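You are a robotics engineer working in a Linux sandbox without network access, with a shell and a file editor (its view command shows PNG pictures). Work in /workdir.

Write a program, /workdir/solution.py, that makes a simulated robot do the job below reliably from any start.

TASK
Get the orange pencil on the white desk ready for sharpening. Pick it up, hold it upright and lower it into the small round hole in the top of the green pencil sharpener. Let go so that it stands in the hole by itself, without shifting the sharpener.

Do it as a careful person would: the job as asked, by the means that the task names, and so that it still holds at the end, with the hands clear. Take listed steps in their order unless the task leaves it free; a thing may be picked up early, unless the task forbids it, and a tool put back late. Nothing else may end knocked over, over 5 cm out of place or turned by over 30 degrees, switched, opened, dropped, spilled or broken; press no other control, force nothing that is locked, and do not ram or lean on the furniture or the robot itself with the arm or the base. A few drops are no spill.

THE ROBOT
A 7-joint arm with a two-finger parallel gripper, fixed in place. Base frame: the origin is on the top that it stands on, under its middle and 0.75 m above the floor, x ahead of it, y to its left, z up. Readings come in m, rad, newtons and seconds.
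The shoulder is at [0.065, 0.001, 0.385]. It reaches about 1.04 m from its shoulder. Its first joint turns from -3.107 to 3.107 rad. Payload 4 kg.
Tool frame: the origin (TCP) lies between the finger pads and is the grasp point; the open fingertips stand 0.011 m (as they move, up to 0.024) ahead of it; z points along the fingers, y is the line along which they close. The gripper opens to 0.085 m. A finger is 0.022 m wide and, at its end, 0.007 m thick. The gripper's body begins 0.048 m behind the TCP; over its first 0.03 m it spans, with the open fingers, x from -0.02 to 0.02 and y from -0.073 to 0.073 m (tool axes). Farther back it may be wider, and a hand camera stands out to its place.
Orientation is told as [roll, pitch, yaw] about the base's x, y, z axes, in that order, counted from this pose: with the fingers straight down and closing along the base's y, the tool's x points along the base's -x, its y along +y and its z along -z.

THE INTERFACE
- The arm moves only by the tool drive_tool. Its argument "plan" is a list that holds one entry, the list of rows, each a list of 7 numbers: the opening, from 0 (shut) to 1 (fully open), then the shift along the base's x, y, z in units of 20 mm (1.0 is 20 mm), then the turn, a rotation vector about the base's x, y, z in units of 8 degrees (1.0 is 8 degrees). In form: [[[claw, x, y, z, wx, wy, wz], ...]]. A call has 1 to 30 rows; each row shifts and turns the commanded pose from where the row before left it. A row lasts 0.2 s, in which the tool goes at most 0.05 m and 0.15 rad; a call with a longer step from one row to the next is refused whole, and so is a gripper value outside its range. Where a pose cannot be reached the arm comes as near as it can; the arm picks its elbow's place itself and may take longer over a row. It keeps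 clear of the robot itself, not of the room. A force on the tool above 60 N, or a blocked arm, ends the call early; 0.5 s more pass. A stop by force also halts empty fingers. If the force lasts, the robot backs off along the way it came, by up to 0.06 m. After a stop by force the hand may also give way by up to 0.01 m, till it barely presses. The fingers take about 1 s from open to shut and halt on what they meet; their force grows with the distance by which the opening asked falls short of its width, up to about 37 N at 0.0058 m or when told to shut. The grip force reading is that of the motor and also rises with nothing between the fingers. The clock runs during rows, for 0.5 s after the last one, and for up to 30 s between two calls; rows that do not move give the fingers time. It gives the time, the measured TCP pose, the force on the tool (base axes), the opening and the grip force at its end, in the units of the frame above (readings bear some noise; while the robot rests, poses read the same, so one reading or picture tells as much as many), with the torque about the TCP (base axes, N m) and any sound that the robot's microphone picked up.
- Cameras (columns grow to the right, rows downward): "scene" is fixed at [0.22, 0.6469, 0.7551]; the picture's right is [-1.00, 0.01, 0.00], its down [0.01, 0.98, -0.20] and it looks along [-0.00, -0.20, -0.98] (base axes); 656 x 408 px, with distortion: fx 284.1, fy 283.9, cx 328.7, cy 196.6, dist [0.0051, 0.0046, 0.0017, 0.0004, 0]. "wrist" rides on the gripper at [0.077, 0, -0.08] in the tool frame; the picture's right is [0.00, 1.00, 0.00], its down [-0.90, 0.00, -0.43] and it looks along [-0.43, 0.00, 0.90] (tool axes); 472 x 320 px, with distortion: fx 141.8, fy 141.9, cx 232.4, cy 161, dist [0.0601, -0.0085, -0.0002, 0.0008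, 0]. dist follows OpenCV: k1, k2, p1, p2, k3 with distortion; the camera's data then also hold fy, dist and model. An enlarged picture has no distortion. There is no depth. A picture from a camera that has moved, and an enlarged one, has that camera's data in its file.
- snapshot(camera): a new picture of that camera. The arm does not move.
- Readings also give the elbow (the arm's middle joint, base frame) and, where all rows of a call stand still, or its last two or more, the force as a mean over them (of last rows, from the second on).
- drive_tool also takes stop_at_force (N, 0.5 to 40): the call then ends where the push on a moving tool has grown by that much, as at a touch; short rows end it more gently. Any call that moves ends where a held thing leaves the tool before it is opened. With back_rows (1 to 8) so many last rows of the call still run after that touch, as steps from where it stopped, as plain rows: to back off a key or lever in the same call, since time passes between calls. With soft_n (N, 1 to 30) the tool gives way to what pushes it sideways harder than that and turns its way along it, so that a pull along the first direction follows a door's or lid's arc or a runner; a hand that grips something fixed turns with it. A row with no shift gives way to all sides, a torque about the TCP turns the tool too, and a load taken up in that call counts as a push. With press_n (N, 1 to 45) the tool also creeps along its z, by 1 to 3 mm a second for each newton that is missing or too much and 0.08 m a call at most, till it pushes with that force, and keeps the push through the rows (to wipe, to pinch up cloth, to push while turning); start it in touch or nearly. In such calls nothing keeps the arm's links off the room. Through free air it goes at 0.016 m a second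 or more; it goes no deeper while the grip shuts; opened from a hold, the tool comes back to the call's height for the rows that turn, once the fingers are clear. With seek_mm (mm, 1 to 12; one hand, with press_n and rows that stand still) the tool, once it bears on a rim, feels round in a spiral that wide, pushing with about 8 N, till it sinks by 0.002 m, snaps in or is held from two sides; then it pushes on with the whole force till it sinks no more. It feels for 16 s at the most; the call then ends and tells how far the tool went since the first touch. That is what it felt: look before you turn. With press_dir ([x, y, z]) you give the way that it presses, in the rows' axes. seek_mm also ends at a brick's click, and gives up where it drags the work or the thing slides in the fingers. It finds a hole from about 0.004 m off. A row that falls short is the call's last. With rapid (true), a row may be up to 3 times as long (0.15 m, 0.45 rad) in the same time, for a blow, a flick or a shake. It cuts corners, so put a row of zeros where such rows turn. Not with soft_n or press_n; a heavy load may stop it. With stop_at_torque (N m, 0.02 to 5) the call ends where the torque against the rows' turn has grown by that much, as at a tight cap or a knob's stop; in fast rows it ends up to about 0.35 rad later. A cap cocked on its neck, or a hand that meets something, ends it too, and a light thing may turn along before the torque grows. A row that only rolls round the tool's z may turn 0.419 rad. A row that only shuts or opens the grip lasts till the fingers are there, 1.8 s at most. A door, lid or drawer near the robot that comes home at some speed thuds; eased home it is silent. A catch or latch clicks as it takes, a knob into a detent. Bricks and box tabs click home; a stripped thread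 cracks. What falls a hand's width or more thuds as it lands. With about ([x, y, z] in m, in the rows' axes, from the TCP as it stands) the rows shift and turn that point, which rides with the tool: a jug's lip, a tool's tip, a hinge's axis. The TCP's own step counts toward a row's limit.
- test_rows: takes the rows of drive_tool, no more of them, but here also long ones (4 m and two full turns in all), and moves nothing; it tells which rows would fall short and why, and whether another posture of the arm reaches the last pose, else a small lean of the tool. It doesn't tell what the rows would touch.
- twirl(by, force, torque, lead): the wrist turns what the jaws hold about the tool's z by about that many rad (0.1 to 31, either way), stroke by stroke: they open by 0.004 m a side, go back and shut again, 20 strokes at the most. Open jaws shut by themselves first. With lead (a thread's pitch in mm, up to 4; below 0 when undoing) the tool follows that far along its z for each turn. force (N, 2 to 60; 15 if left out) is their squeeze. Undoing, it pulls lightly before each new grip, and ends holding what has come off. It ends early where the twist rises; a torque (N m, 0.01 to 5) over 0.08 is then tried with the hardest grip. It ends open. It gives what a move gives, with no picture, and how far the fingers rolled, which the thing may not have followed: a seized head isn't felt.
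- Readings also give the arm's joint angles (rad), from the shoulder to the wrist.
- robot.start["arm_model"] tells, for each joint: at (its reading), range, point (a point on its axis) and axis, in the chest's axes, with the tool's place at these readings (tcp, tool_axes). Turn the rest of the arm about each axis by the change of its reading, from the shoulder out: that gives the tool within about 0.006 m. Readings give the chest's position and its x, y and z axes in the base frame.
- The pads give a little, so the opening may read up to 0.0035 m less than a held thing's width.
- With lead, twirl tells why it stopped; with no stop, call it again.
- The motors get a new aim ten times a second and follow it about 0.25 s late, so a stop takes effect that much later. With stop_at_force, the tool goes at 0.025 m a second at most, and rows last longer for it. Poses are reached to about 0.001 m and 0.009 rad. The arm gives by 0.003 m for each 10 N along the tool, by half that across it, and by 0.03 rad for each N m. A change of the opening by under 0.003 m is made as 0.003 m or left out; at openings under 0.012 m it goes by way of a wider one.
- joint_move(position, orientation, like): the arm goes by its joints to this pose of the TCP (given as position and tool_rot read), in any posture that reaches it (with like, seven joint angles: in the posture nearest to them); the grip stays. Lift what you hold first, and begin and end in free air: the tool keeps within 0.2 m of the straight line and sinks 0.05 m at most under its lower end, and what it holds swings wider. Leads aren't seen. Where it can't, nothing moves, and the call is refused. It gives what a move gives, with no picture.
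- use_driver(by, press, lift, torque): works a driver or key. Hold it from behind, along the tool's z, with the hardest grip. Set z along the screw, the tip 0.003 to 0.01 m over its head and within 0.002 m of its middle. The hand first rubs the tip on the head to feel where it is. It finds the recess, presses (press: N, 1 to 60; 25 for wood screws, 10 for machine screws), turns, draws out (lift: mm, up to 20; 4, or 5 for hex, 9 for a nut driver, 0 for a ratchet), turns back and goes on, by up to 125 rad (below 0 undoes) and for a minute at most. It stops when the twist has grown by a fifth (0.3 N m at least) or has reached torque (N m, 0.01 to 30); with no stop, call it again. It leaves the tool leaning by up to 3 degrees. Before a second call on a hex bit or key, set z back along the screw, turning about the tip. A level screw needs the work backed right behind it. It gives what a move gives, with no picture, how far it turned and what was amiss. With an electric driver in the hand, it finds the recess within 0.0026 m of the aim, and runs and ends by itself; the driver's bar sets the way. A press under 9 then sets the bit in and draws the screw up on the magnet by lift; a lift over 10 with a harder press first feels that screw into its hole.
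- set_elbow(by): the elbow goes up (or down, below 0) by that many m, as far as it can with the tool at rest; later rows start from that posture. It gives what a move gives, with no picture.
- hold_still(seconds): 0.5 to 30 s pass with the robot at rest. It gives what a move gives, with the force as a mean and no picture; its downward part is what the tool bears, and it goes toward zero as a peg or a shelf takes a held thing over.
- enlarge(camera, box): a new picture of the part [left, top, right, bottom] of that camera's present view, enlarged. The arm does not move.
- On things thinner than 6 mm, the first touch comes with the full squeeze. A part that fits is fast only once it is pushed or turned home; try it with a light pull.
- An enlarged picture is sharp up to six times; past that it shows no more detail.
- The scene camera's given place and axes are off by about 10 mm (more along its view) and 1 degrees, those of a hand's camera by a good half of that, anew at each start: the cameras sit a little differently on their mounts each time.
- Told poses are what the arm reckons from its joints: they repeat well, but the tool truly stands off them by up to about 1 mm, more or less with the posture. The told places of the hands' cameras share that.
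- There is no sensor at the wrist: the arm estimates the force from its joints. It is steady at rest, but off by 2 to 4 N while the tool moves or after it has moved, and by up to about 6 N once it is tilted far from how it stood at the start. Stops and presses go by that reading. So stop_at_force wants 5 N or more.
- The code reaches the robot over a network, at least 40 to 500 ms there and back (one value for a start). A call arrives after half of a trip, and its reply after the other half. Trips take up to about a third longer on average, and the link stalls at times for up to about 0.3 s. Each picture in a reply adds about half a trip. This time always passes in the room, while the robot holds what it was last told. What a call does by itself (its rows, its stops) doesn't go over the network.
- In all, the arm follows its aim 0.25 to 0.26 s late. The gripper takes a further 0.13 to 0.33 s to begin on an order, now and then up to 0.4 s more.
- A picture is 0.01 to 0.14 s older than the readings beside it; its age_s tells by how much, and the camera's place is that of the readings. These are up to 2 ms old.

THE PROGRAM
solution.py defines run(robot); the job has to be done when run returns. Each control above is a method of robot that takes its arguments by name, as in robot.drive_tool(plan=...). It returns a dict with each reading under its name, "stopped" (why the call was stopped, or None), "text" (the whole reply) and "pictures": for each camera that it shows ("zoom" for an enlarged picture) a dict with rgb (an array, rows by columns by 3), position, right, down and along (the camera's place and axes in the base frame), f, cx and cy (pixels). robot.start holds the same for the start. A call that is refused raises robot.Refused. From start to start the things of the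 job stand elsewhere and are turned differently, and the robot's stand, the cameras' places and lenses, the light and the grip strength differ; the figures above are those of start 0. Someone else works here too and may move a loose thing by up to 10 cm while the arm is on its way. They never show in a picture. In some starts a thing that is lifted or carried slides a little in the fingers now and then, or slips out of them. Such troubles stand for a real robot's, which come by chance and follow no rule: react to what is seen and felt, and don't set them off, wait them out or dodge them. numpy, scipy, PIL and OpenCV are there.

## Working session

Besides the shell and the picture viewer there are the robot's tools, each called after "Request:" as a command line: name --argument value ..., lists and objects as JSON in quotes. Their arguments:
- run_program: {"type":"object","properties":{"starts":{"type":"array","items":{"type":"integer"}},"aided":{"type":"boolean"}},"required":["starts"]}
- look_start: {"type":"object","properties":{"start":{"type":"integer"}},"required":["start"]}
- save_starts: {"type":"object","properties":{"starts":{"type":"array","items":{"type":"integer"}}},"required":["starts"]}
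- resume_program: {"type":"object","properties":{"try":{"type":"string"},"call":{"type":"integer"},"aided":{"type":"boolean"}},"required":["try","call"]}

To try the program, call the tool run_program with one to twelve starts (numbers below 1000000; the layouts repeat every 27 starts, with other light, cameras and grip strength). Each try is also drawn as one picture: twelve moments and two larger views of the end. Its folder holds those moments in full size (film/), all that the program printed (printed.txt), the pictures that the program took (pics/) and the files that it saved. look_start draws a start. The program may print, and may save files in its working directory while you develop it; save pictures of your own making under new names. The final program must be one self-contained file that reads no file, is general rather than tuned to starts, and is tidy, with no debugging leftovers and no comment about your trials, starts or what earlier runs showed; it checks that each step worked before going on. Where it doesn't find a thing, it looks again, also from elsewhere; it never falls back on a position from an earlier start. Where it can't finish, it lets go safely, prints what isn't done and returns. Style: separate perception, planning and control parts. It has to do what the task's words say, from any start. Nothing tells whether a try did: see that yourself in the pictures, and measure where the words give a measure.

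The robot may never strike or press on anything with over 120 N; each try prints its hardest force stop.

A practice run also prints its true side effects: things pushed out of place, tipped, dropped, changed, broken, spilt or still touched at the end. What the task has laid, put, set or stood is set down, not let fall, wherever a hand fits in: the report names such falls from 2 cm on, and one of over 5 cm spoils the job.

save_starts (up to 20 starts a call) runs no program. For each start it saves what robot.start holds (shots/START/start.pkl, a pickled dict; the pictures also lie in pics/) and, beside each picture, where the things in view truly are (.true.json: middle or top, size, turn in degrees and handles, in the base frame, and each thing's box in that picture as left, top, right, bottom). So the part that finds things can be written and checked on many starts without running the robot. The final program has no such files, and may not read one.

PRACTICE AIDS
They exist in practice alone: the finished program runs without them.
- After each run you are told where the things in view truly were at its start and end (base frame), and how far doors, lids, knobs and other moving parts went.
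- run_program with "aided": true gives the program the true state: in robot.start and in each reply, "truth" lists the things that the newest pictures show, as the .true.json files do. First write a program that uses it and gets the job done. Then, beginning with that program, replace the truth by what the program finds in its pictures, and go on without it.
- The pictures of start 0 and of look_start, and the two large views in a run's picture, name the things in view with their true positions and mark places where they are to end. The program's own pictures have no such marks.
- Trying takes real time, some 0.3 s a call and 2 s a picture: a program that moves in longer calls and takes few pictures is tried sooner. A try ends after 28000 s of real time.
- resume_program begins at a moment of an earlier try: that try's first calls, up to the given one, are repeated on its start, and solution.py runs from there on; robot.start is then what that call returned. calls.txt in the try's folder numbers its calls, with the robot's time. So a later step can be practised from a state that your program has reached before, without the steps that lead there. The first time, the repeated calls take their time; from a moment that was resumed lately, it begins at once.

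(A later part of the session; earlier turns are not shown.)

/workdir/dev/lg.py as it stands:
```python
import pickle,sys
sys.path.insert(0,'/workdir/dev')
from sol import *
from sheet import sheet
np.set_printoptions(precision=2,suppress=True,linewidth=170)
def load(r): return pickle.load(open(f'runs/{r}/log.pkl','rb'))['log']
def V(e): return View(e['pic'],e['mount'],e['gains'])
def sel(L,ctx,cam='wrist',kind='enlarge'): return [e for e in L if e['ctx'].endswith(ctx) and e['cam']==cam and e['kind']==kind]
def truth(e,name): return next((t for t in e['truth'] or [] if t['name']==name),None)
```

```bash
cd /workdir && cat src/50_stereo.py && cat dev/c2.py
```

```text
# ------------------------------------------------------------------------------------------------
# Perception: the things around
# ------------------------------------------------------------------------------------------------

def stereo_points(views, closest):
    """Base-frame points on edges and print, no nearer to the camera than `closest`, by a plane
    sweep through views that are shifted against the first one."""
    reference, *others = views = [view.undistorted() for view in views]
    window = (5, 5)

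    def detail(view):
        root = np.sqrt(view.rgb + 10)
        return cv2.GaussianBlur(root, (0, 0), 0.7) - cv2.GaussianBlur(root, (0, 0), 2.5)

    def local_product(a, b):
        return cv2.blur(cv2.transform(a * b, np.ones((1, 3))), window)

    def per_depth(pixels):
        rays = reference.rays(pixels)
        return rays / (rays @ reference.pose.R[:, 2])[:, None]

    own, *images = map(detail, views)
    power = local_product(own, own)
    floor = 2 * np.percentile(power, 15) + 0.003
    slope = np.linalg.norm(np.hypot(*np.gradient(own, axis=(0, 1))), axis=-1)
    rows, cols = np.nonzero((slope > 0.8 * ndimage.maximum_filter(slope, 5)) & (power > floor))
    corners = np.float32([[0, 0], [1, 0], [0, 1], [1, 1]] * reference.size)
    baseline = max(np.linalg.norm(view.pose.p - reference.pose.p) for view in others)
    step = 0.55 / (reference.focal[0] * baseline)
    nearness = np.arange(step, 1 / closest, step)
    scores = np.zeros((len(nearness), len(rows)))
    for score, near in zip(scores, nearness):
        for view, image in zip(others, images):
            there = view.project(reference.pose.p + per_depth(corners) / near).astype(np.float32)
            other = cv2.warpPerspective(image, cv2.getPerspectiveTransform(there, corners), reference.size)
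            score += (2 * local_product(own, other) / (power + local_product(other, other) + floor))[rows, cols]
    scores /= len(others)
    best = np.clip(scores.argmax(axis=0), 1, len(nearness) - 2)
    before, peak, after = (scores[best + k, np.arange(len(rows))] for k in (-1, 0, 1))
    rival = np.where(np.abs(np.arange(len(nearness))[:, None] - best) > 4, scores, -1).max(axis=0)
    near = nearness[best] + step * np.clip((after - before) / (4 * peak - 2 * (before + after) + 1e-6), -0.5, 0.5)
    sure = (peak > 0.8) & (peak - rival > 0.15) & (near > 1.0)
    return reference.pose.p + per_depth(np.column_stack([cols, rows])[sure]) / near[sure, None]


def raised_points(points, lowest, pencil):
    """Those stereo points that belong to things standing on the desk, other than the pencil."""
    points = points[(points[:, 2] > lowest) & (points[:, 2] < 0.5)]
    offsets = points - pencil.at(np.clip((points - pencil.tip) @ pencil.back, 0, PENCIL_LENGTH))
    points = points[np.linalg.norm(offsets * [1, 1, 0.4], axis=1) > 0.008]
    return points[KDTree(points).query_ball_point(points, 0.010, return_length=True) >= 3]


import sys,glob,re; sys.path.insert(0,'dev')
from lg import *
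for r in sys.argv[1:]:
    D=pickle.load(open(f'runs/{r}/log.pkl','rb')); e=[e for e in D['log'] if 'measure_hold' in e['ctx'] and e['cam']=='wrist'][-1]; m=e['mouth']; held=Pencil(*e['held'])
    sc=[x for x in D['log'] if x['cam']=='scene'][0]['pic']['position']
    model=ArmModel(D['start']); ar=Surroundings(np.vstack(D['points'][-2:]),m)
    P=ar.points; cr=P[(P[:,2]>.131)&(np.linalg.norm(level(P-m),axis=1)<.11)&(np.linalg.norm(level(P-m),axis=1)>.04)]; T=KDTree(cr)
    out=[]
    for deg in np.r_[85:121:5]:
        side=turn(np.radians(deg)*UP)@model.outward(m); pose=upright_pose(held,side,m-HOLE_DEPTH*UP); B=hand_balls(release_opening(pose))
        out.append((np.degrees(np.arctan2(side[1],side[0]))-45,1000*ar.clearance(pose,B),1000*(T.query(pose.to_base(B[:,:3]))[0]-B[:,3]).min()))
    s=plan_side(model,ar,held,m,np.array(sc))
    print(r,'chosen',round(np.degrees(np.arctan2(s[1],s[0]))-45)); print(np.array(out).T.round())
```

```bash
cd /workdir && cat src/70_control.py
```

```text
# ------------------------------------------------------------------------------------------------
# Control
# ------------------------------------------------------------------------------------------------

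class Arm:
    """Moves the tool, and keeps track of where it was told to be and where it is."""

    def __init__(self, robot, model):
        self.robot, self.model = robot, model
        self.reading = robot.start
        self.aim = self.pose
        self.opening = MAX_OPENING

    @property
    def pose(self):
        return Pose.of(self.reading)

    @property
    def roll(self):
        return self.reading["joint angles"][6]

    @property
    def holds_pencil(self):
        return self.opening == 0 and 0.002 < self.reading["grip_width"] < 0.011

    def _row(self, start, goal):
        return [float(value) for value in (self.opening / MAX_OPENING, *(goal.p - start.p) / 0.02,
                                           *np.degrees(turn_between(start.R, goal.R)) / 8)]

    @property
    def lag(self):
        """How far the tool, or a point 0.1 m from it, is from its aim."""
        pose = self.pose
        return max(np.linalg.norm(pose.p - self.aim.p), 0.1 * np.linalg.norm(turn_between(pose.R, self.aim.R)))

    def _drive(self, poses, **options):
        rows = [self._row(a, b) for a, b in zip([self.aim] + poses, poses)]
        self.reading = self.robot.drive_tool(plan=[rows], **options)
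        self.aim = poses[-1]
        self._check_arrival()

    def _check_arrival(self):
        if self.reading["stopped"] or self.lag > 0.03:
            self.aim = self.pose
            raise Trouble(self.reading["stopped"] or "the arm fell short of its aim")

    def follow(self, poses, **options):
        """Drive through these poses, one for each row; raises Trouble where the tool stops short."""
        poses = poses + poses[-1:]
        for first in range(0, len(poses), 30):
            self._drive(poses[first:first + 30], **options)
        if self.lag > 0.004:
            self._drive([self.aim] * 2)
        if self.lag > 0.004:
            self.aim = self.pose

    def straight(self, goal, step=0.02, **options):
        """A short straight move in rows of at most `step`."""
        shift, spin = goal.p - self.aim.p, turn_between(self.aim.R, goal.R)
        rows = int(np.ceil(max(np.linalg.norm(shift) / step, np.linalg.norm(spin) / 0.08, 1)))
        self.follow([Pose(self.aim.p + t * shift, turn(t * spin) @ self.aim.R)
                     for t in np.arange(1, rows + 1) / rows], **options)

    def trim(self, goal, **options):
        """Move by what the measured pose lacks, which takes out the arm's standing error."""
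        self.straight(Pose(self.aim.p + goal.p - self.pose.p, goal.R @ self.pose.R.T @ self.aim.R), **options)

    def grip(self, opening):
        self.opening = opening
        self._drive([self.aim])

    def centre_elbow(self):
        """Bring back an elbow that has drifted to one side, as it does while the wrist rolls."""
        if abs(self.reading["joint angles"][2]) > 0.25:
            posture = [*self.model.joints(self.aim)[:6], self.model.roll(self.aim, self.roll)]
            with suppress(self.robot.Refused):
                self.reading = self.robot.joint_move(position=self.aim.p.tolist(), orientation=self.aim.rpy.tolist(),
                                                     like=list(map(float, posture)))
                self._check_arrival()


class Camera:
    """Takes pictures, with what has been learnt about the camera's mount and colour cast."""

    def __init__(self, robot, name):
        self.robot, self.name = robot, name
        self.mount = np.zeros(6)
        self.whole = robot.start["pictures"][name]
        self.gains = white_gains(self.whole)

    def view(self, picture):
        return View(picture, self.mount, self.gains)

    @property
    def position(self):
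        return self.view(self.whole).pose.p

    def snapshot(self):
        self.whole = self.robot.snapshot(camera=self.name)["pictures"][self.name]
        return self.view(self.whole)

    def zoom(self, points, margin):
        """An enlarged view round these points, for a camera that has not moved since its last
        snapshot; None if they are out of view."""
        whole = self.view(self.whole)
        points = np.reshape(points, (-1, 3))
        pixels = whole.project(points)[whole.shows(points, 2)]
        if len(pixels) == 0:
            return None
        half = np.maximum(np.ptp(pixels, axis=0) / 2 + margin / whole.pixel_size(points.mean(axis=0)),
                          whole.size / 12)
        middle = (pixels.min(axis=0) + pixels.max(axis=0)) / 2
        box = np.clip([middle - half, middle + half], 0, whole.size).round().astype(int)
        return self.view(self.robot.enlarge(camera=self.name, box=box.ravel().tolist())["pictures"]["zoom"])

    def sight_ring(self, near):
        """(picture, pixel) of the hole's mouth, or None."""
        view = self.zoom(near, 0.045)
        pixel = None if view is None else measure_ring(view, near, 0.04)
        return None if pixel is None else (view.picture, pixel)

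    def place(self, sighting):
        """Where a sighting puts the hole's mouth."""
        return self.view(sighting[0]).on_plane(sighting[1], SHARPENER_HEIGHT)

    def find_ring(self, near=None):
        """A sighting in a new picture: near that place if it is there, or else anywhere."""
        whole = self.snapshot()
        sighting = None if near is None else self.sight_ring(near)
        for guess in [] if sighting else spot_rings(whole)[:2]:
            sighting = sighting or self.sight_ring(guess)
        return sighting

    def search_ring(self):
        sighting = self.find_ring()
        return None if sighting is None else self.place(sighting)

    def trace_point(self, guess, station):
        """A trace of the pencil's front in a new picture, or None."""
        self.snapshot()
        view = self.zoom(guess.at(np.linspace(-0.035, 0.05, 6)), 0.01)
        return None if view is None else trace_front(view, guess, station)

    def trace_pencil(self, guess, reach=0.02):
        view = self.zoom(guess.at(np.linspace(-0.015, PENCIL_LENGTH + 0.015, 9)), reach + 0.01)
        return None if view is None else trace_whole(view, guess, reach)

    def search_pencil(self, around):
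        """A trace of the lying pencil, if it shows anywhere in the camera's view."""
        for guess in spot_pencils(self.snapshot(), around):
            trace = self.trace_pencil(guess)
            if trace:
                return trace
        return None


class Job:
    """The steps of the job. Each raises Trouble where it did not work; `run` then backs off and
    goes on from the state that it finds."""
    ATTEMPTS = 12
    LOOK_HEIGHT = 0.10

    def __init__(self, robot):
        self.robot = robot
        self.model = ArmModel(robot.start)
        self.arm = Arm(robot, self.model)
        self.scene, self.wrist = Camera(robot, "scene"), Camera(robot, "wrist")
        self.mouth = None           # the middle of the hole, level with the sharpener's top
        self.calibrated = False
        self.around = None
        self.scene_ring = None      # the scene camera's last sighting of the mouth
        self.scene_marks = []       # other points that it saw and whose places are known
        self.failed = []            # places where a grasp did not work
        self.grasp = None
        self.held = None            # the pencil in the tool frame
        self.insertions = 0         # tried with the present hold
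        self.may_stand = False      # the pencil left the fingers at the hole

    # -- moving --

    def travel(self, goal):
        arm = self.arm
        arm.centre_elbow()
        if self.around is None:
            poses, _ = self.model.path(arm.aim, arm.roll, goal)
        else:
            around = self.around.with_standing_pencil() if self.may_stand else self.around
            poses = plan_route(self.model, around, hand_balls(arm.opening, self.held), arm.aim, arm.roll, goal)
        for stage in np.array_split(np.arange(len(poses)), np.ceil(len(poses) / 9)):
            arm.follow([poses[k] for k in stage])
            arm.centre_elbow()

    def search(self, look):
        """What `look` first finds from high viewpoints across the arm's front, or None."""
        outward = self.model.outward(self.arm.aim.p if self.mouth is None else self.mouth)
        for degrees in (0, -25, 25, -50, 50, -75):
            heading = turn(np.radians(degrees) * UP) @ outward
            point = level(self.model.shoulder) + 0.44 * heading + 0.40 * UP
            self.travel(self.model.pose(point, 0.3 * heading - UP, np.pi / 2))
            if (found := look()) is not None:
                return found
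        return None

    # -- finding the sharpener --

    def find_sharpener(self):
        self.mouth = self.scene.search_ring()
        if self.mouth is None:
            self.mouth = self.search(self.wrist.search_ring)
        if self.mouth is None:
            raise Trouble("the sharpener's hole was not found")

    def calibrate(self):
        """Look at the hole from several poses, which gives its place and the hand camera's mount."""
        outward = self.model.outward(self.mouth)
        sightings = []
        for distance, inward, roll, aside in ((0.32, 0.0, 1.6, 0.0), (0.17, 0.0, 2.4, 0.0), (0.18, 0.45, 1.3, 0.0),
                                              (0.17, 0.0, -0.7, 0.0), (0.21, 0.0, 0.1, 0.6), (0.21, 0.0, 0.1, -0.6),
                                              (0.26, 0.15, 0.5, 0.0)):
            self.travel(viewing_pose(self.model, self.mouth, distance, -UP - inward * outward, roll, aside))
            sightings.append(self.wrist.find_ring(self.mouth))
            if sightings[-1] is None:
                raise Trouble("the hand camera does not see the hole")
            self.mouth = self.wrist.place(sightings[-1])
        mount, mouth, miss = calibrate_hand_camera(sightings, self.mouth)
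        if miss > 0.0015:
            raise Trouble("the views of the hole disagree")
        self.wrist.mount, self.mouth, self.calibrated = mount, mouth, True

    def note_mouth(self, mouth):
        """Take note that the sharpener now stands elsewhere."""
        self.mouth, self.scene_ring = mouth, None
        if self.around is not None:
            self.around = self.around.with_sharpener_at(mouth)

    def check_by_wrist(self):
        """Look at the hole with the hand camera, and follow the sharpener if it has been moved.
        Gives the place on the line of sight nearest to the mouth, or None if it does not show."""
        sighting = self.wrist.find_ring(self.mouth)
        if sighting is None:
            return None
        view = self.wrist.view(sighting[0])
        ray = view.rays(sighting[1])
        nearest = view.pose.p + ray * (ray @ (self.mouth - view.pose.p))
        if np.linalg.norm(nearest - self.mouth) < 0.005:
            return nearest
        self.note_mouth(self.wrist.place(sighting))
        return self.mouth

    def check_by_scene(self):
        """Whether the scene camera sees the hole where it saw it before; None if it is hidden."""
        sighting = self.scene.find_ring(self.mouth)
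        if sighting is None:
            return None
        before, slack = (self.scene.place(self.scene_ring), 0.005) if self.scene_ring else (self.mouth, 0.06)
        self.scene_ring = sighting if np.linalg.norm(self.scene.place(sighting) - before) < slack else None
        return self.scene_ring is not None

    def find_sharpener_again(self):
        if self.search(self.check_by_wrist) is None:
            raise Trouble("the sharpener's hole was not found")

    # -- finding the pencil --

    def survey(self):
        """Map the things on the desk from above the sharpener, and find the pencil."""
        outward = self.model.outward(self.mouth)
        point = level(self.model.shoulder) + 0.44 * outward + 0.37 * UP
        middle = self.model.pose(point, 0.5 * outward - UP, np.pi / 2)
        beyond = level(self.mouth) + 0.25 * outward + np.outer([-0.17, 0.17], np.cross(UP, outward))
        wide, close = [], []
        for x, y in ((0.06, 0), (0, 0.06), (-0.06, 0), (0, -0.06), (0, 0)):
            self.travel(middle.shifted(middle.R @ np.array([x, y, 0.0])))
            wide.insert(0, self.wrist.snapshot())
            close.insert(0, self.wrist.zoom([beyond - 0.13 * outward, beyond + 0.13 * outward], 0.02))
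        self.check_by_wrist()
        self.check_by_scene()
        pencil = self.find_pencil()
        points = [raised_points(stereo_points(wide, 0.14), 0.012, pencil),
                  raised_points(stereo_points(close, 0.25), 0.004, pencil)]
        self.around = Surroundings(np.vstack(points), self.mouth)
        return pencil

    def find_pencil(self):
        """The lying pencil. Where both cameras see it, its ends also mark the scene camera."""
        by_wrist, by_scene = self.wrist.search_pencil(self.mouth), self.scene.search_pencil(self.mouth)
        if by_wrist and by_scene and not self.scene_marks:
            pencil, ends = lay_like(by_wrist), np.array([0.0, PENCIL_LENGTH])
            if pencil.gap_to(lay_like(by_scene)) < 0.06:
                pixels = by_scene.view.project(by_scene.pencil.at(ends))
                self.scene_marks = [(by_scene.view.picture, pixel, point, 0.002)
                                    for pixel, point in zip(pixels, pencil.at(ends))]
        trace = by_wrist or by_scene or self.search(lambda: self.wrist.search_pencil(self.mouth))
        if trace is None:
            raise Trouble("the pencil was not found")
        self.may_stand = False
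        return lay_like(trace)

    # -- picking up --

    def rake(self, pencil):
        """Draw the pencil out of a tight spot with a fingertip."""
        arm = self.arm
        low, opening, stroke = plan_rake(self.model, self.around, pencil, self.failed)
        self.failed.append(low.p)
        arm.grip(opening)
        self.travel(low.shifted(stroke + 0.06 * UP))
        arm.straight(low.shifted(stroke / 2 + 0.014 * UP), step=0.005, stop_at_force=8)
        for goal in (low.shifted(0.012 * UP), low):
            with suppress(Trouble):     # a touch only ends that part of the way in
                arm.trim(goal, step=0.003, stop_at_force=7)
        arm.straight(arm.aim.shifted(stroke), step=0.003, stop_at_force=12)
        arm.straight(arm.aim.shifted(0.012 * UP - 0.1 * stroke), step=0.004)
        self.back_off()

    def lies_between_fingers(self, pencil, grasp):
        """Whether the pencil is still where the grasp expects it."""
        if fit_to_insert(grasp.held(), grasp.station):
            trace = self.wrist.trace_point(pencil, grasp.station)
            return trace is not None and np.linalg.norm(lay_like(trace, pencil).tip - pencil.tip) < 0.006
        trace = trace_barrel(self.wrist.snapshot(), pencil, 0.008)
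        return trace is not None and np.linalg.norm(trace.pencil.at(grasp.station) - pencil.at(grasp.station)) < 0.004

    def approach(self, pencil):
        """Come down to just over the pencil, looking again on the way. Gives it and the grasp."""
        arm = self.arm
        for _ in range(5):
            grasp = plan_grasp(self.model, self.around, pencil, self.failed)
            if grasp is None:
                raise Trouble("the hand does not fit round the pencil where it lies")
            self.travel(grasp.pose(pencil, grasp.opening).shifted(self.LOOK_HEIGHT * UP))
            arm.grip(max(grasp.opening, 0.04))
            self.wrist.snapshot()
            trace = (self.wrist.trace_pencil(pencil) or self.wrist.search_pencil(self.mouth)
                     or self.scene.search_pencil(self.mouth))
            if trace is None:
                raise Trouble("the pencil is no longer under the hand")
            expected, pencil = pencil, lay_like(trace, pencil)
            if pencil.gap_to(expected) > 0.008:
                continue
            arm.grip(grasp.opening)
            low = grasp.pose(pencil, grasp.opening)
            self.failed.append(low.p)
            arm.straight(low.shifted(0.06 * UP))
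            arm.straight(low.shifted(0.015 * UP), step=0.005, stop_at_force=8)
            self.failed.pop()
            if self.lies_between_fingers(pencil, grasp):
                return pencil, grasp
            arm.straight(low.shifted(self.LOOK_HEIGHT * UP))
        raise Trouble("the pencil does not stay in place")

    def pick(self, pencil):
        arm = self.arm
        pencil, grasp = self.approach(pencil)
        low = grasp.pose(pencil, grasp.opening)
        self.failed.append(low.p)
        arm.trim(low.shifted(0.004 * UP), step=0.003, stop_at_force=7)
        arm.trim(low, step=0.002)
        if arm.pose.p[2] > low.p[2] + 0.003:
            raise Trouble("the hand came to rest on something")
        # A finger that has to draw the pencil along does so in small steps, so as not to ride over
        # it. The fingertips sink as they close, and the hand rises in step.
        for opening in np.arange(grasp.opening - 0.004, 0.0115, -0.004) if grasp.offset else ():
            goal = grasp.pose(pencil, opening)
            if goal.p[2] > arm.pose.p[2] + 0.0005:
                arm.trim(goal)
            arm.grip(opening)
        arm.grip(0)
        if not arm.holds_pencil:
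            raise Trouble("the fingers closed on nothing")
        self.failed.pop()
        tip, back = pencil.in_tool(arm.pose)
        self.grasp, self.held, self.insertions = grasp, Pencil(tip * [1, 0, 1], unit(back * [1, 0, 1])), 0
        if trace := self.wrist.trace_point(self.held.in_base(arm.pose), grasp.station):
            self.held = lay_like(trace, pencil).in_tool(arm.pose)
        arm.straight(arm.aim.shifted(0.03 * UP), step=0.008)
        self.check_hold()

    def check_hold(self):
        if not self.arm.holds_pencil:
            raise Trouble("the pencil slipped out of the fingers")

    def lay_down(self):
        """Lay the held pencil on a clear part of the desk."""
        pose = plan_lay_down(self.model, self.around, self.grasp, self.held)
        self.travel(pose.shifted(0.05 * UP))
        with suppress(Trouble):     # a touch ends the way down
            self.arm.straight(pose.shifted(0.002 * UP), step=0.003, stop_at_force=8)
        self.held = None
        self.back_off()

    # -- inserting --

    @property
    def station(self):
        """How far from its point the pencil is held."""
        return (self.grasp.held().at(self.grasp.station) - self.held.tip) @ self.held.back

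    def confirm_mouth(self):
        """Check that the hole is under the pencil, and bring its place and the scene camera into
        line with the hand camera's view."""
        expected, nearest = self.mouth, self.check_by_wrist()
        in_place = self.check_by_scene()
        if nearest is None and not in_place:
            self.back_off()
            self.find_sharpener_again()
            raise Trouble("the hole did not show under the pencil")
        if nearest is not None:
            self.mouth = nearest
        if np.linalg.norm(self.mouth - expected) > 0.005:
            raise Trouble("the sharpener has been moved")
        if self.scene_ring is not None:
            self.scene.mount = calibrate_scene_camera(self.scene_marks + [(*self.scene_ring, self.mouth, 0.0002)])

    def measure_hold(self):
        """Measure how the pencil now sits in the fingers, with both cameras where they see it."""
        self.check_hold()
        pose = self.arm.pose
        guess = self.held.in_base(pose)
        trace = self.wrist.trace_point(guess, self.station)
        if trace is None:           # it may have slid as far as its rubber
            self.held = Pencil(self.held.at(self.station - PENCIL_LENGTH), self.held.back)
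            raise Trouble("the pencil's point does not show")
        traces = [trace]
        if self.scene.mount.any() and (view := self.scene.zoom(guess.at(np.linspace(0, PAINT_TO, 4)), 0.02)):
            traces += filter(None, [trace_barrel(view, guess, 0.015)])
        self.held = fit_pencil(traces, guess, (self.station, 0.002, 0.03)).in_tool(pose)
        if not fit_to_insert(self.held, self.station):
            raise Trouble("the pencil has slid in the fingers")

    def line_up(self, side):
        """Bring the pencil upright, with its point just over the middle of the hole."""
        arm = self.arm
        self.travel(upright_pose(self.held, side, self.mouth + 0.03 * UP))
        self.confirm_mouth()
        for _ in range(6):
            self.measure_hold()
            goal = upright_pose(self.held, side, self.mouth + 0.012 * UP)
            miss = self.held.in_base(arm.pose).tip - self.held.in_base(goal).tip
            if (np.linalg.norm(level(miss)) < 0.001 and abs(miss[2]) < 0.003
                    and np.linalg.norm(turn_between(arm.pose.R, goal.R)) < 0.02):
                return
            arm.trim(goal, step=0.006, stop_at_force=8)
        raise Trouble("the pencil's point does not settle over the hole")

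    def insert(self):
        self.insertions += 1
        if self.insertions > 1:
            self.measure_hold()
        if self.check_by_scene() is False:
            self.find_sharpener_again()
        side = plan_side(self.model, self.around, self.held, self.mouth, self.scene.position)
        self.line_up(side)
        for depth in (0.004, 0.018, HOLE_DEPTH - 0.003):
            self.arm.trim(upright_pose(self.held, side, self.mouth - depth * UP), step=0.002, stop_at_force=6)
            self.check_hold()
        self.held, self.may_stand = None, True
        self.back_off()

    def stands_in_hole(self):
        """Look from above and to one side whether the pencil stands in the hole."""
        side = unit(level(self.arm.aim.p - self.mouth))
        roll = self.model.roll(self.arm.aim)
        self.travel(viewing_pose(self.model, self.mouth + 0.05 * UP, 0.28, -side - 0.9 * UP, roll))
        for camera in (self.wrist, self.scene):
            camera.snapshot()
            view = camera.zoom([self.mouth, self.mouth + 0.11 * UP], 0.035)
            if view is not None and trace_standing(view, self.mouth):
                return True
        return False

    # -- the whole job --

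    def back_off(self):
        """Get the hand clear, opening it unless it carries the pencil."""
        arm = self.arm
        at_hole = self.grasp is not None and np.linalg.norm(level(arm.aim.p - self.mouth)) < 0.06
        if self.held is not None and not arm.holds_pencil:
            self.held, self.may_stand = None, at_hole
        if self.held is None and arm.opening < 0.02:
            arm.grip(0.02)
            if at_hole and self.may_stand:
                arm.grip(release_opening(arm.aim))
                arm.straight(arm.aim.shifted(0.05 * unit(level(-arm.aim.R[:, 2])) + 0.01 * UP), step=0.01)
        height = SHARPENER_HEIGHT + PENCIL_LENGTH + 0.02 if at_hole else self.LOOK_HEIGHT + 0.03
        arm.straight(arm.aim.shifted(max(height - arm.aim.p[2], 0) * UP), step=0.015)

    def attempt(self):
        """Go on from the present state; tells whether the job is done."""
        if not self.calibrated:
            self.find_sharpener()
            self.calibrate()
        if self.held is None:
            if self.may_stand and self.stands_in_hole():
                return True
            pencil = self.survey()
            if plan_grasp(self.model, self.around, pencil, self.failed) is None:
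                self.rake(pencil)
                return False
            self.pick(pencil)
        if self.insertions >= 2 or not fit_to_insert(self.held, self.station):
            self.lay_down()
            return False
        self.insert()
        return self.stands_in_hole()

    def run(self):
        faults = (Trouble, self.robot.Refused)
        for _ in range(self.ATTEMPTS):
            try:
                if self.attempt():
                    print("The pencil stands in the sharpener.")
                    return
            except faults as fault:
                print(f"A step failed: {fault}.")
                with suppress(*faults):
                    self.back_off()
        if self.held is not None:
            with suppress(*faults):
                self.lay_down()
        print("Not done: the pencil is not standing in the sharpener.")


def run(robot):
    Job(robot).run()
```

```bash
cd /workdir && cat src/10_base.py src/20_view.py src/30_ring.py && cat dev/hooks.py
```

```text
"""Stand the orange pencil, point down, in the hole of the green sharpener.

Perception finds the sharpener's ring, the pencil and the things around them, and corrects the
cameras' mounts. Planning chooses a grasp, a side to insert from and the routes between them.
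Control carries the steps out and checks each one before the next.
"""
from contextlib import suppress
from functools import cached_property
from itertools import product
from typing import NamedTuple

import cv2
import numpy as np
from scipy import ndimage
from scipy.optimize import least_squares
from scipy.spatial import KDTree
from scipy.spatial.transform import Rotation

# Sizes of the things, in m. The desk top is the plane z = 0.
PENCIL_LENGTH = 0.172
PENCIL_RADIUS = 0.0037
LEAD_LENGTH = 0.003                      # ahead of the wooden point, from which lengths are measured
PAINT_FROM, PAINT_TO = 0.014, 0.149      # the painted barrel
RUBBER_FROM = 0.162
SHARPENER_HEIGHT = 0.125
SHARPENER_TOP = 0.085                    # side of its top face
RING_RADII = (0.0115, 0.0105)            # the metal ring round the hole, at its foot and its top
RING_HEIGHT = 0.003
HOLE_DEPTH = 0.040

# The hand, in the tool frame.
MAX_OPENING = 0.085
HAND_CAMERA = np.array([0.077, 0.0, -0.08])

UP = np.array([0.0, 0.0, 1.0])
FINGERS_DOWN = np.diag([-1.0, 1.0, -1.0])      # the orientation from which roll, pitch and yaw count


class Trouble(Exception):
    """A step did not work."""


# ------------------------------------------------------------------------------------------------
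# Geometry
# ------------------------------------------------------------------------------------------------

def unit(v):
    return v / np.linalg.norm(v, axis=-1, keepdims=True)


def level(v):
    """The horizontal part of a vector."""
    return v * np.array([1.0, 1.0, 0.0])


def turn(rotvec):
    return Rotation.from_rotvec(rotvec).as_matrix()


def turn_between(a, b):
    """The rotation vector, in base axes, that takes orientation a to orientation b."""
    return Rotation.from_matrix(b @ a.T).as_rotvec()


def angle(a, b):
    return np.arctan2(np.linalg.norm(np.cross(a, b)), a @ b)


def swing(a, b):
    """The shortest rotation vector that takes direction a to direction b."""
    axis = np.cross(a, b)
    return axis / max(np.linalg.norm(axis), 1e-12) * angle(a, b)


def axes(z, x):
    """The orientation with this z axis whose x axis lies nearest to x."""
    z = unit(z)
    x = unit(x - z * (x @ z))
    return np.column_stack([x, np.cross(z, x), z])


class Pose(NamedTuple):
    p: np.ndarray
    R: np.ndarray

    @classmethod
    def of(cls, reading):
        rotation = Rotation.from_euler("xyz", reading["tool_rot"]).as_matrix()
        return cls(np.array(reading["position"], float), rotation @ FINGERS_DOWN)

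    @property
    def rpy(self):
        return Rotation.from_matrix(self.R @ FINGERS_DOWN.T).as_euler("xyz")

    def to_base(self, points):
        return points @ self.R.T + self.p

    def to_tool(self, points):
        return (points - self.p) @ self.R

    def shifted(self, by):
        return Pose(self.p + by, self.R)


class Pencil(NamedTuple):
    """A pencil's point, and the direction from there to its rubber end."""
    tip: np.ndarray
    back: np.ndarray

    def at(self, distance):
        return self.tip + np.multiply.outer(distance, self.back)

    @property
    def middle(self):
        return self.at(PENCIL_LENGTH / 2)

    def in_base(self, pose):
        return Pencil(pose.to_base(self.tip), pose.R @ self.back)

    def in_tool(self, pose):
        return Pencil(pose.to_tool(self.tip), self.back @ pose.R)

    def gap_to(self, other):
        ends = np.array([0.0, PENCIL_LENGTH])
        return np.linalg.norm(self.at(ends) - other.at(ends), axis=1).max()


ON_DESK = Pencil(PENCIL_RADIUS * UP, np.array([1.0, 0.0, 0.0]))


# ------------------------------------------------------------------------------------------------
# Perception: cameras and colours
# ------------------------------------------------------------------------------------------------

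class View:
    """A picture and its camera. `mount` corrects the camera's told place (first three numbers)
    and axes (last three, a rotation vector), both in the camera's own frame; `gains` take the
    colour cast out."""

    def __init__(self, picture, mount=np.zeros(6), gains=np.ones(3)):
        self.picture, self.mount, self.gains = picture, mount, gains
        self.size = np.array(picture["rgb"].shape[1::-1])
        told = np.column_stack([picture["right"], picture["down"], picture["along"]])
        self.pose = Pose(np.asarray(picture["position"]) + told @ mount[:3], told @ turn(mount[3:]))
        self.focal = np.array([picture["f"], picture.get("fy", picture["f"])])
        self.centre = np.array([picture["cx"], picture["cy"]])
        self.dist = np.asarray(picture.get("dist", np.zeros(5)), float)

    @cached_property
    def rgb(self):
        return (self.picture["rgb"] * self.gains).astype(np.float32)

    def _distort(self, xy):
        k1, k2, p1, p2, k3 = self.dist
        x, y = xy[..., 0], xy[..., 1]
        r2 = np.minimum(x * x + y * y, 5.0)
        gain = 1 + r2 * (k1 + r2 * (k2 + r2 * k3))
        return np.stack([x * gain + 2 * p1 * x * y + p2 * (r2 + 2 * x * x),
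                         y * gain + 2 * p2 * x * y + p1 * (r2 + 2 * y * y)], axis=-1)

    def undistorted(self):
        pixels = np.stack(np.meshgrid(*map(np.arange, self.size)), axis=-1)
        source = self._distort((pixels - self.centre) / self.focal) * self.focal + self.centre
        rgb = cv2.remap(self.picture["rgb"], source.astype(np.float32), None, cv2.INTER_LINEAR,
                        borderMode=cv2.BORDER_REPLICATE)
        return View({**self.picture, "rgb": rgb, "dist": np.zeros(5)}, self.mount, self.gains)

    def project(self, points):
        q = self.pose.to_tool(points)
        xy = np.clip(q[..., :2] / np.maximum(q[..., 2:], 1e-6), -20, 20)
        return self._distort(xy) * self.focal + self.centre

    def rays(self, pixels):
        seen = (np.asarray(pixels, float) - self.centre) / self.focal
        xy = seen
        for _ in range(8 if self.dist.any() else 0):
            xy = xy + seen - self._distort(xy)
        return unit(np.concatenate([xy, np.ones_like(xy[..., :1])], axis=-1) @ self.pose.R.T)

    def on_plane(self, pixels, height):
        rays = self.rays(pixels)
        return self.pose.p + rays * (height - self.pose.p[2]) / np.minimum(rays[..., 2:], -1e-3)

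    def shows(self, points, border=0):
        pixels = self.project(points)
        return np.all((pixels >= border) & (pixels <= self.size - 1 - border), axis=-1)

    def pixel_size(self, point):
        """How many metres one pixel spans at that point."""
        return self.pose.to_tool(point)[2] / self.focal[0]

    def colours(self, points):
        """The colours at a two-dimensional array of base-frame points."""
        return cv2.remap(self.rgb, self.project(points).astype(np.float32), None,
                         cv2.INTER_LINEAR, borderMode=cv2.BORDER_REPLICATE)


def white_gains(picture):
    """Channel gains that make the pale parts of a picture neutral."""
    pixels = picture["rgb"].reshape(-1, 3).astype(float)
    pixels = pixels[pixels.max(axis=1) < 250]
    darkest = pixels.min(axis=1)
    white = np.median(pixels[darkest >= np.percentile(darkest, 80)], axis=0)
    return white.mean() / white


def greenness(rgb):
    return (rgb[..., 1] - rgb[..., 0]) / (rgb[..., 1] + rgb[..., 0] + 12)


def orangeness(rgb):
    return (rgb[..., 0] - rgb[..., 2]) / (rgb[..., 0] + rgb[..., 2] + 40)


def level_grid(centre, half, step):
    """A horizontal square of points round `centre`; rows follow y and columns x."""
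    line = np.arange(-half, half + step / 2, step)
    x, y = np.meshgrid(line, line)
    return centre + np.stack([x, y, np.zeros_like(x)], axis=-1)


def crossing(profile, threshold):
    """The fractional index where a profile first sinks below the threshold, or NaN."""
    below = np.flatnonzero(profile < threshold)
    if len(below) == 0 or below[0] == 0:
        return np.nan
    k = below[0]
    return k - (threshold - profile[k]) / (profile[k - 1] - profile[k])


# ------------------------------------------------------------------------------------------------
# Perception: the sharpener
# ------------------------------------------------------------------------------------------------

def spot_rings(view):
    """Rough places of grey rings on green tops at the sharpener's height, likeliest first."""
    rgb = cv2.GaussianBlur(view.rgb, (0, 0), 1.0)
    green = (greenness(rgb) > 0.05) & (rgb[..., 2] < 1.2 * rgb[..., 1]) & (rgb[..., 1] > 35)
    count, _, stats, middles = cv2.connectedComponentsWithStats(green.astype(np.uint8))
    found = []
    for k in range(1, count):
        place = view.on_plane(middles[k], SHARPENER_HEIGHT)
        area = stats[k, cv2.CC_STAT_AREA] * view.pixel_size(place) ** 2
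        steep = view.rays(middles[k])[2] < -0.55
        if steep and area > 0.15 * SHARPENER_TOP ** 2 and np.linalg.norm(place) < 0.9:
            found.append(match_ring(view, place, 0.09))
    return [place for score, place in sorted(found, key=lambda item: -item[0]) if score > 0.25]


def match_ring(view, near, reach):
    """The most ring-like place within reach of `near`, after its score (1 is perfect)."""
    step, half = 0.001, 24
    grid = level_grid(level(near) + (SHARPENER_HEIGHT + RING_HEIGHT / 2) * UP, reach + half * step, step)
    green = greenness(view.colours(grid)) * view.shows(grid)
    radius = np.hypot(*np.mgrid[-half:half + 1, -half:half + 1]) * step

    def mean_between(image, inner, outer):
        band = ((radius >= inner) & (radius <= outer)).astype(np.float32)
        return cv2.filter2D(image, -1, band / band.sum())[half:-half, half:-half]

    typical = np.median(green[green > 0.05]) if np.any(green > 0.05) else 1.0
    green = np.clip(green / typical, 0, 1).astype(np.float32)
    around = mean_between(green, 0.016, 0.024)
    score = around - mean_between(green, 0.008, 0.0105) - 2 * np.maximum(0.85 - around, 0)
    row, col = np.unravel_index(np.argmax(score), score.shape)
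    return score[row, col], level(grid[row + half, col + half]) + SHARPENER_HEIGHT * UP


def measure_ring(view, near, reach=0.03):
    """The pixel of the hole's mouth, from the outline of its ring; None if no ring is there."""
    score, mouth = match_ring(view, near, reach)
    if score < 0.25:
        return None
    bearings = np.linspace(0, 2 * np.pi, 72, endpoint=False)
    outward = np.column_stack([np.cos(bearings), np.sin(bearings), np.zeros(72)])
    for span in (0.004, 0.0025):
        top_shift = view.on_plane(view.project(mouth + RING_HEIGHT * UP), SHARPENER_HEIGHT) - mouth
        by_top = outward @ top_shift + RING_RADII[1] > RING_RADII[0]
        outline = mouth + np.where(by_top[:, None], top_shift + RING_RADII[1] * outward,
                                   RING_RADII[0] * outward)
        offsets = np.linspace(span, -span, 51)
        green = greenness(view.colours(outline[:, None] + offsets[:, None] * outward[:, None]))
        green = ndimage.gaussian_filter(green, (0.6, 1.2), mode=("wrap", "nearest"))
        threshold = 0.6 * np.median(green[:, :8]) + 0.4 * np.median(green.min(axis=1))
        edges = np.interp([crossing(line, threshold) for line in green], np.arange(51), offsets)
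        seen = np.isfinite(edges) & view.shows(outline, 3)
        if seen.sum() < 36:
            return None
        design = np.column_stack([outward[seen, :2], np.ones(seen.sum())])
        fit = least_squares(lambda x: design @ x - 1000 * edges[seen], np.zeros(3),
                            loss="cauchy", f_scale=0.3)
        mouth = mouth + level(fit.x) / 1000
    round_enough = abs(fit.x[2]) <= 2.0 and np.sum(np.abs(fit.fun) < 0.7) >= 32
    grey_inside = np.median(orangeness(view.colours(level_grid(mouth, 0.006, 0.001)))) < 0.12
    if not (round_enough and grey_inside):
        return None
    return view.project(mouth)


def calibrate_hand_camera(sightings, mouth):
    """The hand camera's mount and the hole's mouth that best explain (picture, pixel) sightings
    of the mouth from several poses, and the largest miss that remains, in m."""
    def misses(x):
        views = [View(picture, x[:6]) for picture, _ in sightings]
        return np.array([np.cross(view.rays(pixel), x[6:] - view.pose.p)
                         for view, (_, pixel) in zip(views, sightings)])

    def residuals(x):
        return np.r_[misses(x).ravel() / 0.0004, x[:3] / 0.005, x[3:6] / 0.009,
                     (x[8] - SHARPENER_HEIGHT) / 0.0006]

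    x = least_squares(residuals, np.r_[np.zeros(6), mouth], x_scale=0.005).x
    return x[:6], x[6:], np.linalg.norm(misses(x), axis=1).max()


def calibrate_scene_camera(marks):
    """The scene camera's mount from (picture, pixel, true point, doubt in m) marks."""
    def residuals(x):
        parts = [x[:3] / [0.008, 0.008, 0.016], x[3:] / 0.015]
        for picture, pixel, point, doubt in marks:
            view = View(picture, x)
            parts.append(np.cross(view.rays(pixel), point - view.pose.p) / doubt)
        return np.concatenate(parts)

    return least_squares(residuals, np.zeros(6), x_scale=0.01).x




# ---------------- development logging (not part of the final program) ----------------
import pickle as _pk, functools as _ft
np.set_printoptions(precision=1, suppress=True, linewidth=170)
_LOG = []; _S = {'truth': {}, 'job': None, 'ctx': []}
def _true_pencil():
    return _S['truth'].get('pencil')
class _Spy:
    def __init__(s, r): s._r = r; s.start = r.start; s.Refused = r.Refused; s.n = 0
    def __getattr__(s, name):
        def call(**k):
            r = getattr(s._r, name)(**k); s.n += 1
            for t in r.get('truth') or []: _S['truth'][t['name']] = t
            j = _S['job']
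            if r.get('pictures'):
                for p in r['pictures'].values(): pass
                _LOG.append(dict(n=s.n, ctx='/'.join(_S['ctx']), cam=k.get('camera'), kind=name, pic=p, pose=tuple(j.arm.pose), mount=(j.wrist if k.get('camera') == 'wrist' else j.scene).mount.copy(),
                                 gains=(j.wrist if k.get('camera') == 'wrist' else j.scene).gains, mouth=j.mouth, held=None if j.held is None else tuple(j.held), truth=r.get('truth')))
            if name in ('drive_tool', 'joint_move'):
                print('  #%d %s rows %d t %.1f p %s F %s w %.4f/%.0f q %s model %s %s %s' % (s.n, _S['ctx'][-1:], len(k['plan'][0]) if 'plan' in k else -1, r['time'], 1000 * np.array(r['position']), r['force'], r['grip_width'], r['finger_force'],
                      [round(x, 2) for x in r['joint angles']], [round(float(x), 2) for x in j.model.joints(Pose.of(r))[[3,5,6]]], r['stopped'] or '', [l for l in r['text'].split('\n') if 'sound' in l or 'short' in l or 'heard' in l] or ''))
            return r
        return call
def _wrap(cls, name, say=None):
    f = getattr(cls, name) if isinstance(cls, type) else cls[name]
    @_ft.wraps(f)
    def g(*a, **k):
        _S['ctx'].append(name)
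        try: r = f(*a, **k)
        except Trouble as e:
            if not getattr(e, 'said', 0): print('* TROUBLE in', _S['ctx'], e); e.said = 1; _S.setdefault('troubles', []).append(str(e)[:45])
            raise
        finally: _S['ctx'].pop()
        if say: print('*', name, say(r, *a))
        return r
    setattr(cls, name, g) if isinstance(cls, type) else cls.__setitem__(name, g)
def _pen(p): return 'tip %s mid %s back %s' % (1000 * p.tip, 1000 * p.middle, 1000 * p.back)
def _tp():
    t = _true_pencil(); return '' if not t else 'TRUE %s yaw %s tilt %s z %s' % (t['centre'], t['yaw'], t['tilt'], t['foot_top_z'])
def _held(r, j, *a): return 'held %s | base %s | tip-mouth %s %s' % (_pen(j.held), _pen(j.held.in_base(j.arm.pose)), 1000 * (j.held.in_base(j.arm.pose).tip - j.mouth), _tp())
_says = dict(calibrate=lambda r, j: 'mount %s mouth %s' % (1000 * j.wrist.mount, 1000 * j.mouth), find_pencil=lambda r, j: _pen(r) + _tp(), approach=lambda r, j, p: _pen(r[0]) + _tp(),
             pick=_held, measure_hold=_held, confirm_mouth=lambda r, j: 'mouth %s scene %s %s TRUE %s' % (1000 * j.mouth, j.scene_ring is not None, 1000 * j.scene.mount, _S['truth'].get('sharpener hole', {}).get('top')),
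             check_by_scene=lambda r, j: r, check_by_wrist=lambda r, j: None if r is None else 1000 * (r - j.mouth), lies_between_fingers=lambda r, *a: r, lay_down=lambda *a: '', stands_in_hole=lambda r, j: str(r) + _tp())
_wrap(Camera, 'trace_point'); _wrap(Camera, 'trace_pencil'); _wrap(Camera, 'search_pencil'); _wrap(Camera, 'find_ring')
for _n, _f in list(vars(Job).items()):
    if callable(_f) and not _n.startswith('_') and _n not in ('travel', 'lookouts', 'run', 'check_hold', 'attempt', 'search'): _wrap(Job, _n, _says.get(_n))
_wrap(globals(), 'plan_grasp', lambda g, m, ar, p, f: None if g is None else 'st %.3f lean %.0f w %.3f off %.3f gap %.4f' % (g.station, np.degrees(g.lean), g.opening, g.offset, ar.clearance(g.pose(p, g.opening), hand_balls(g.opening))))
_wrap(globals(), 'plan_rake', lambda r, m, ar, p, f: 'p %s z %s y %s w %.3f gap %.4f' % (1000 * r.pose.p, 1000 * r.pose.R[:, 2], 1000 * r.pose.R[:, 1], r.opening, ar.clearance(r.pose, hand_balls(r.opening))))
_wrap(globals(), 'plan_side', lambda s, m, ar, h, mo, sc: 'az-45 %.0f scene az-45 %.0f' % (np.degrees(np.arctan2(s[1], s[0])) - 45, np.degrees(np.arctan2(*(sc - mo)[1::-1])) - 45))
_wrap(globals(), 'calibrate_hand_camera', lambda r, *a: 'miss %.2f' % (1000 * r[2]))
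_wrap(globals(), 'fit_pencil', lambda r, tr, *a: 'traces %s' % [round(1000 * float(np.linalg.norm(t.seen[1] - t.seen[0]))) for t in tr])
_rp = raised_points
def raised_points(*a):
    r = _rp(*a); _S.setdefault('points', []).append(r); return r
_init = Job.__init__
def _i(s, robot): _S['job'] = s; _init(s, robot)
Job.__init__ = _i
_run = run
def run(robot):
    try: _run(_Spy(robot))
    finally:
        _pk.dump(dict(log=_LOG, points=_S.get('points'), start={k: v for k, v in robot.start.items() if k != 'pictures'}), open('log.pkl', 'wb'))
        for _ in range(2500): print()
        print('SUMMARY', _S.get('troubles'))
```

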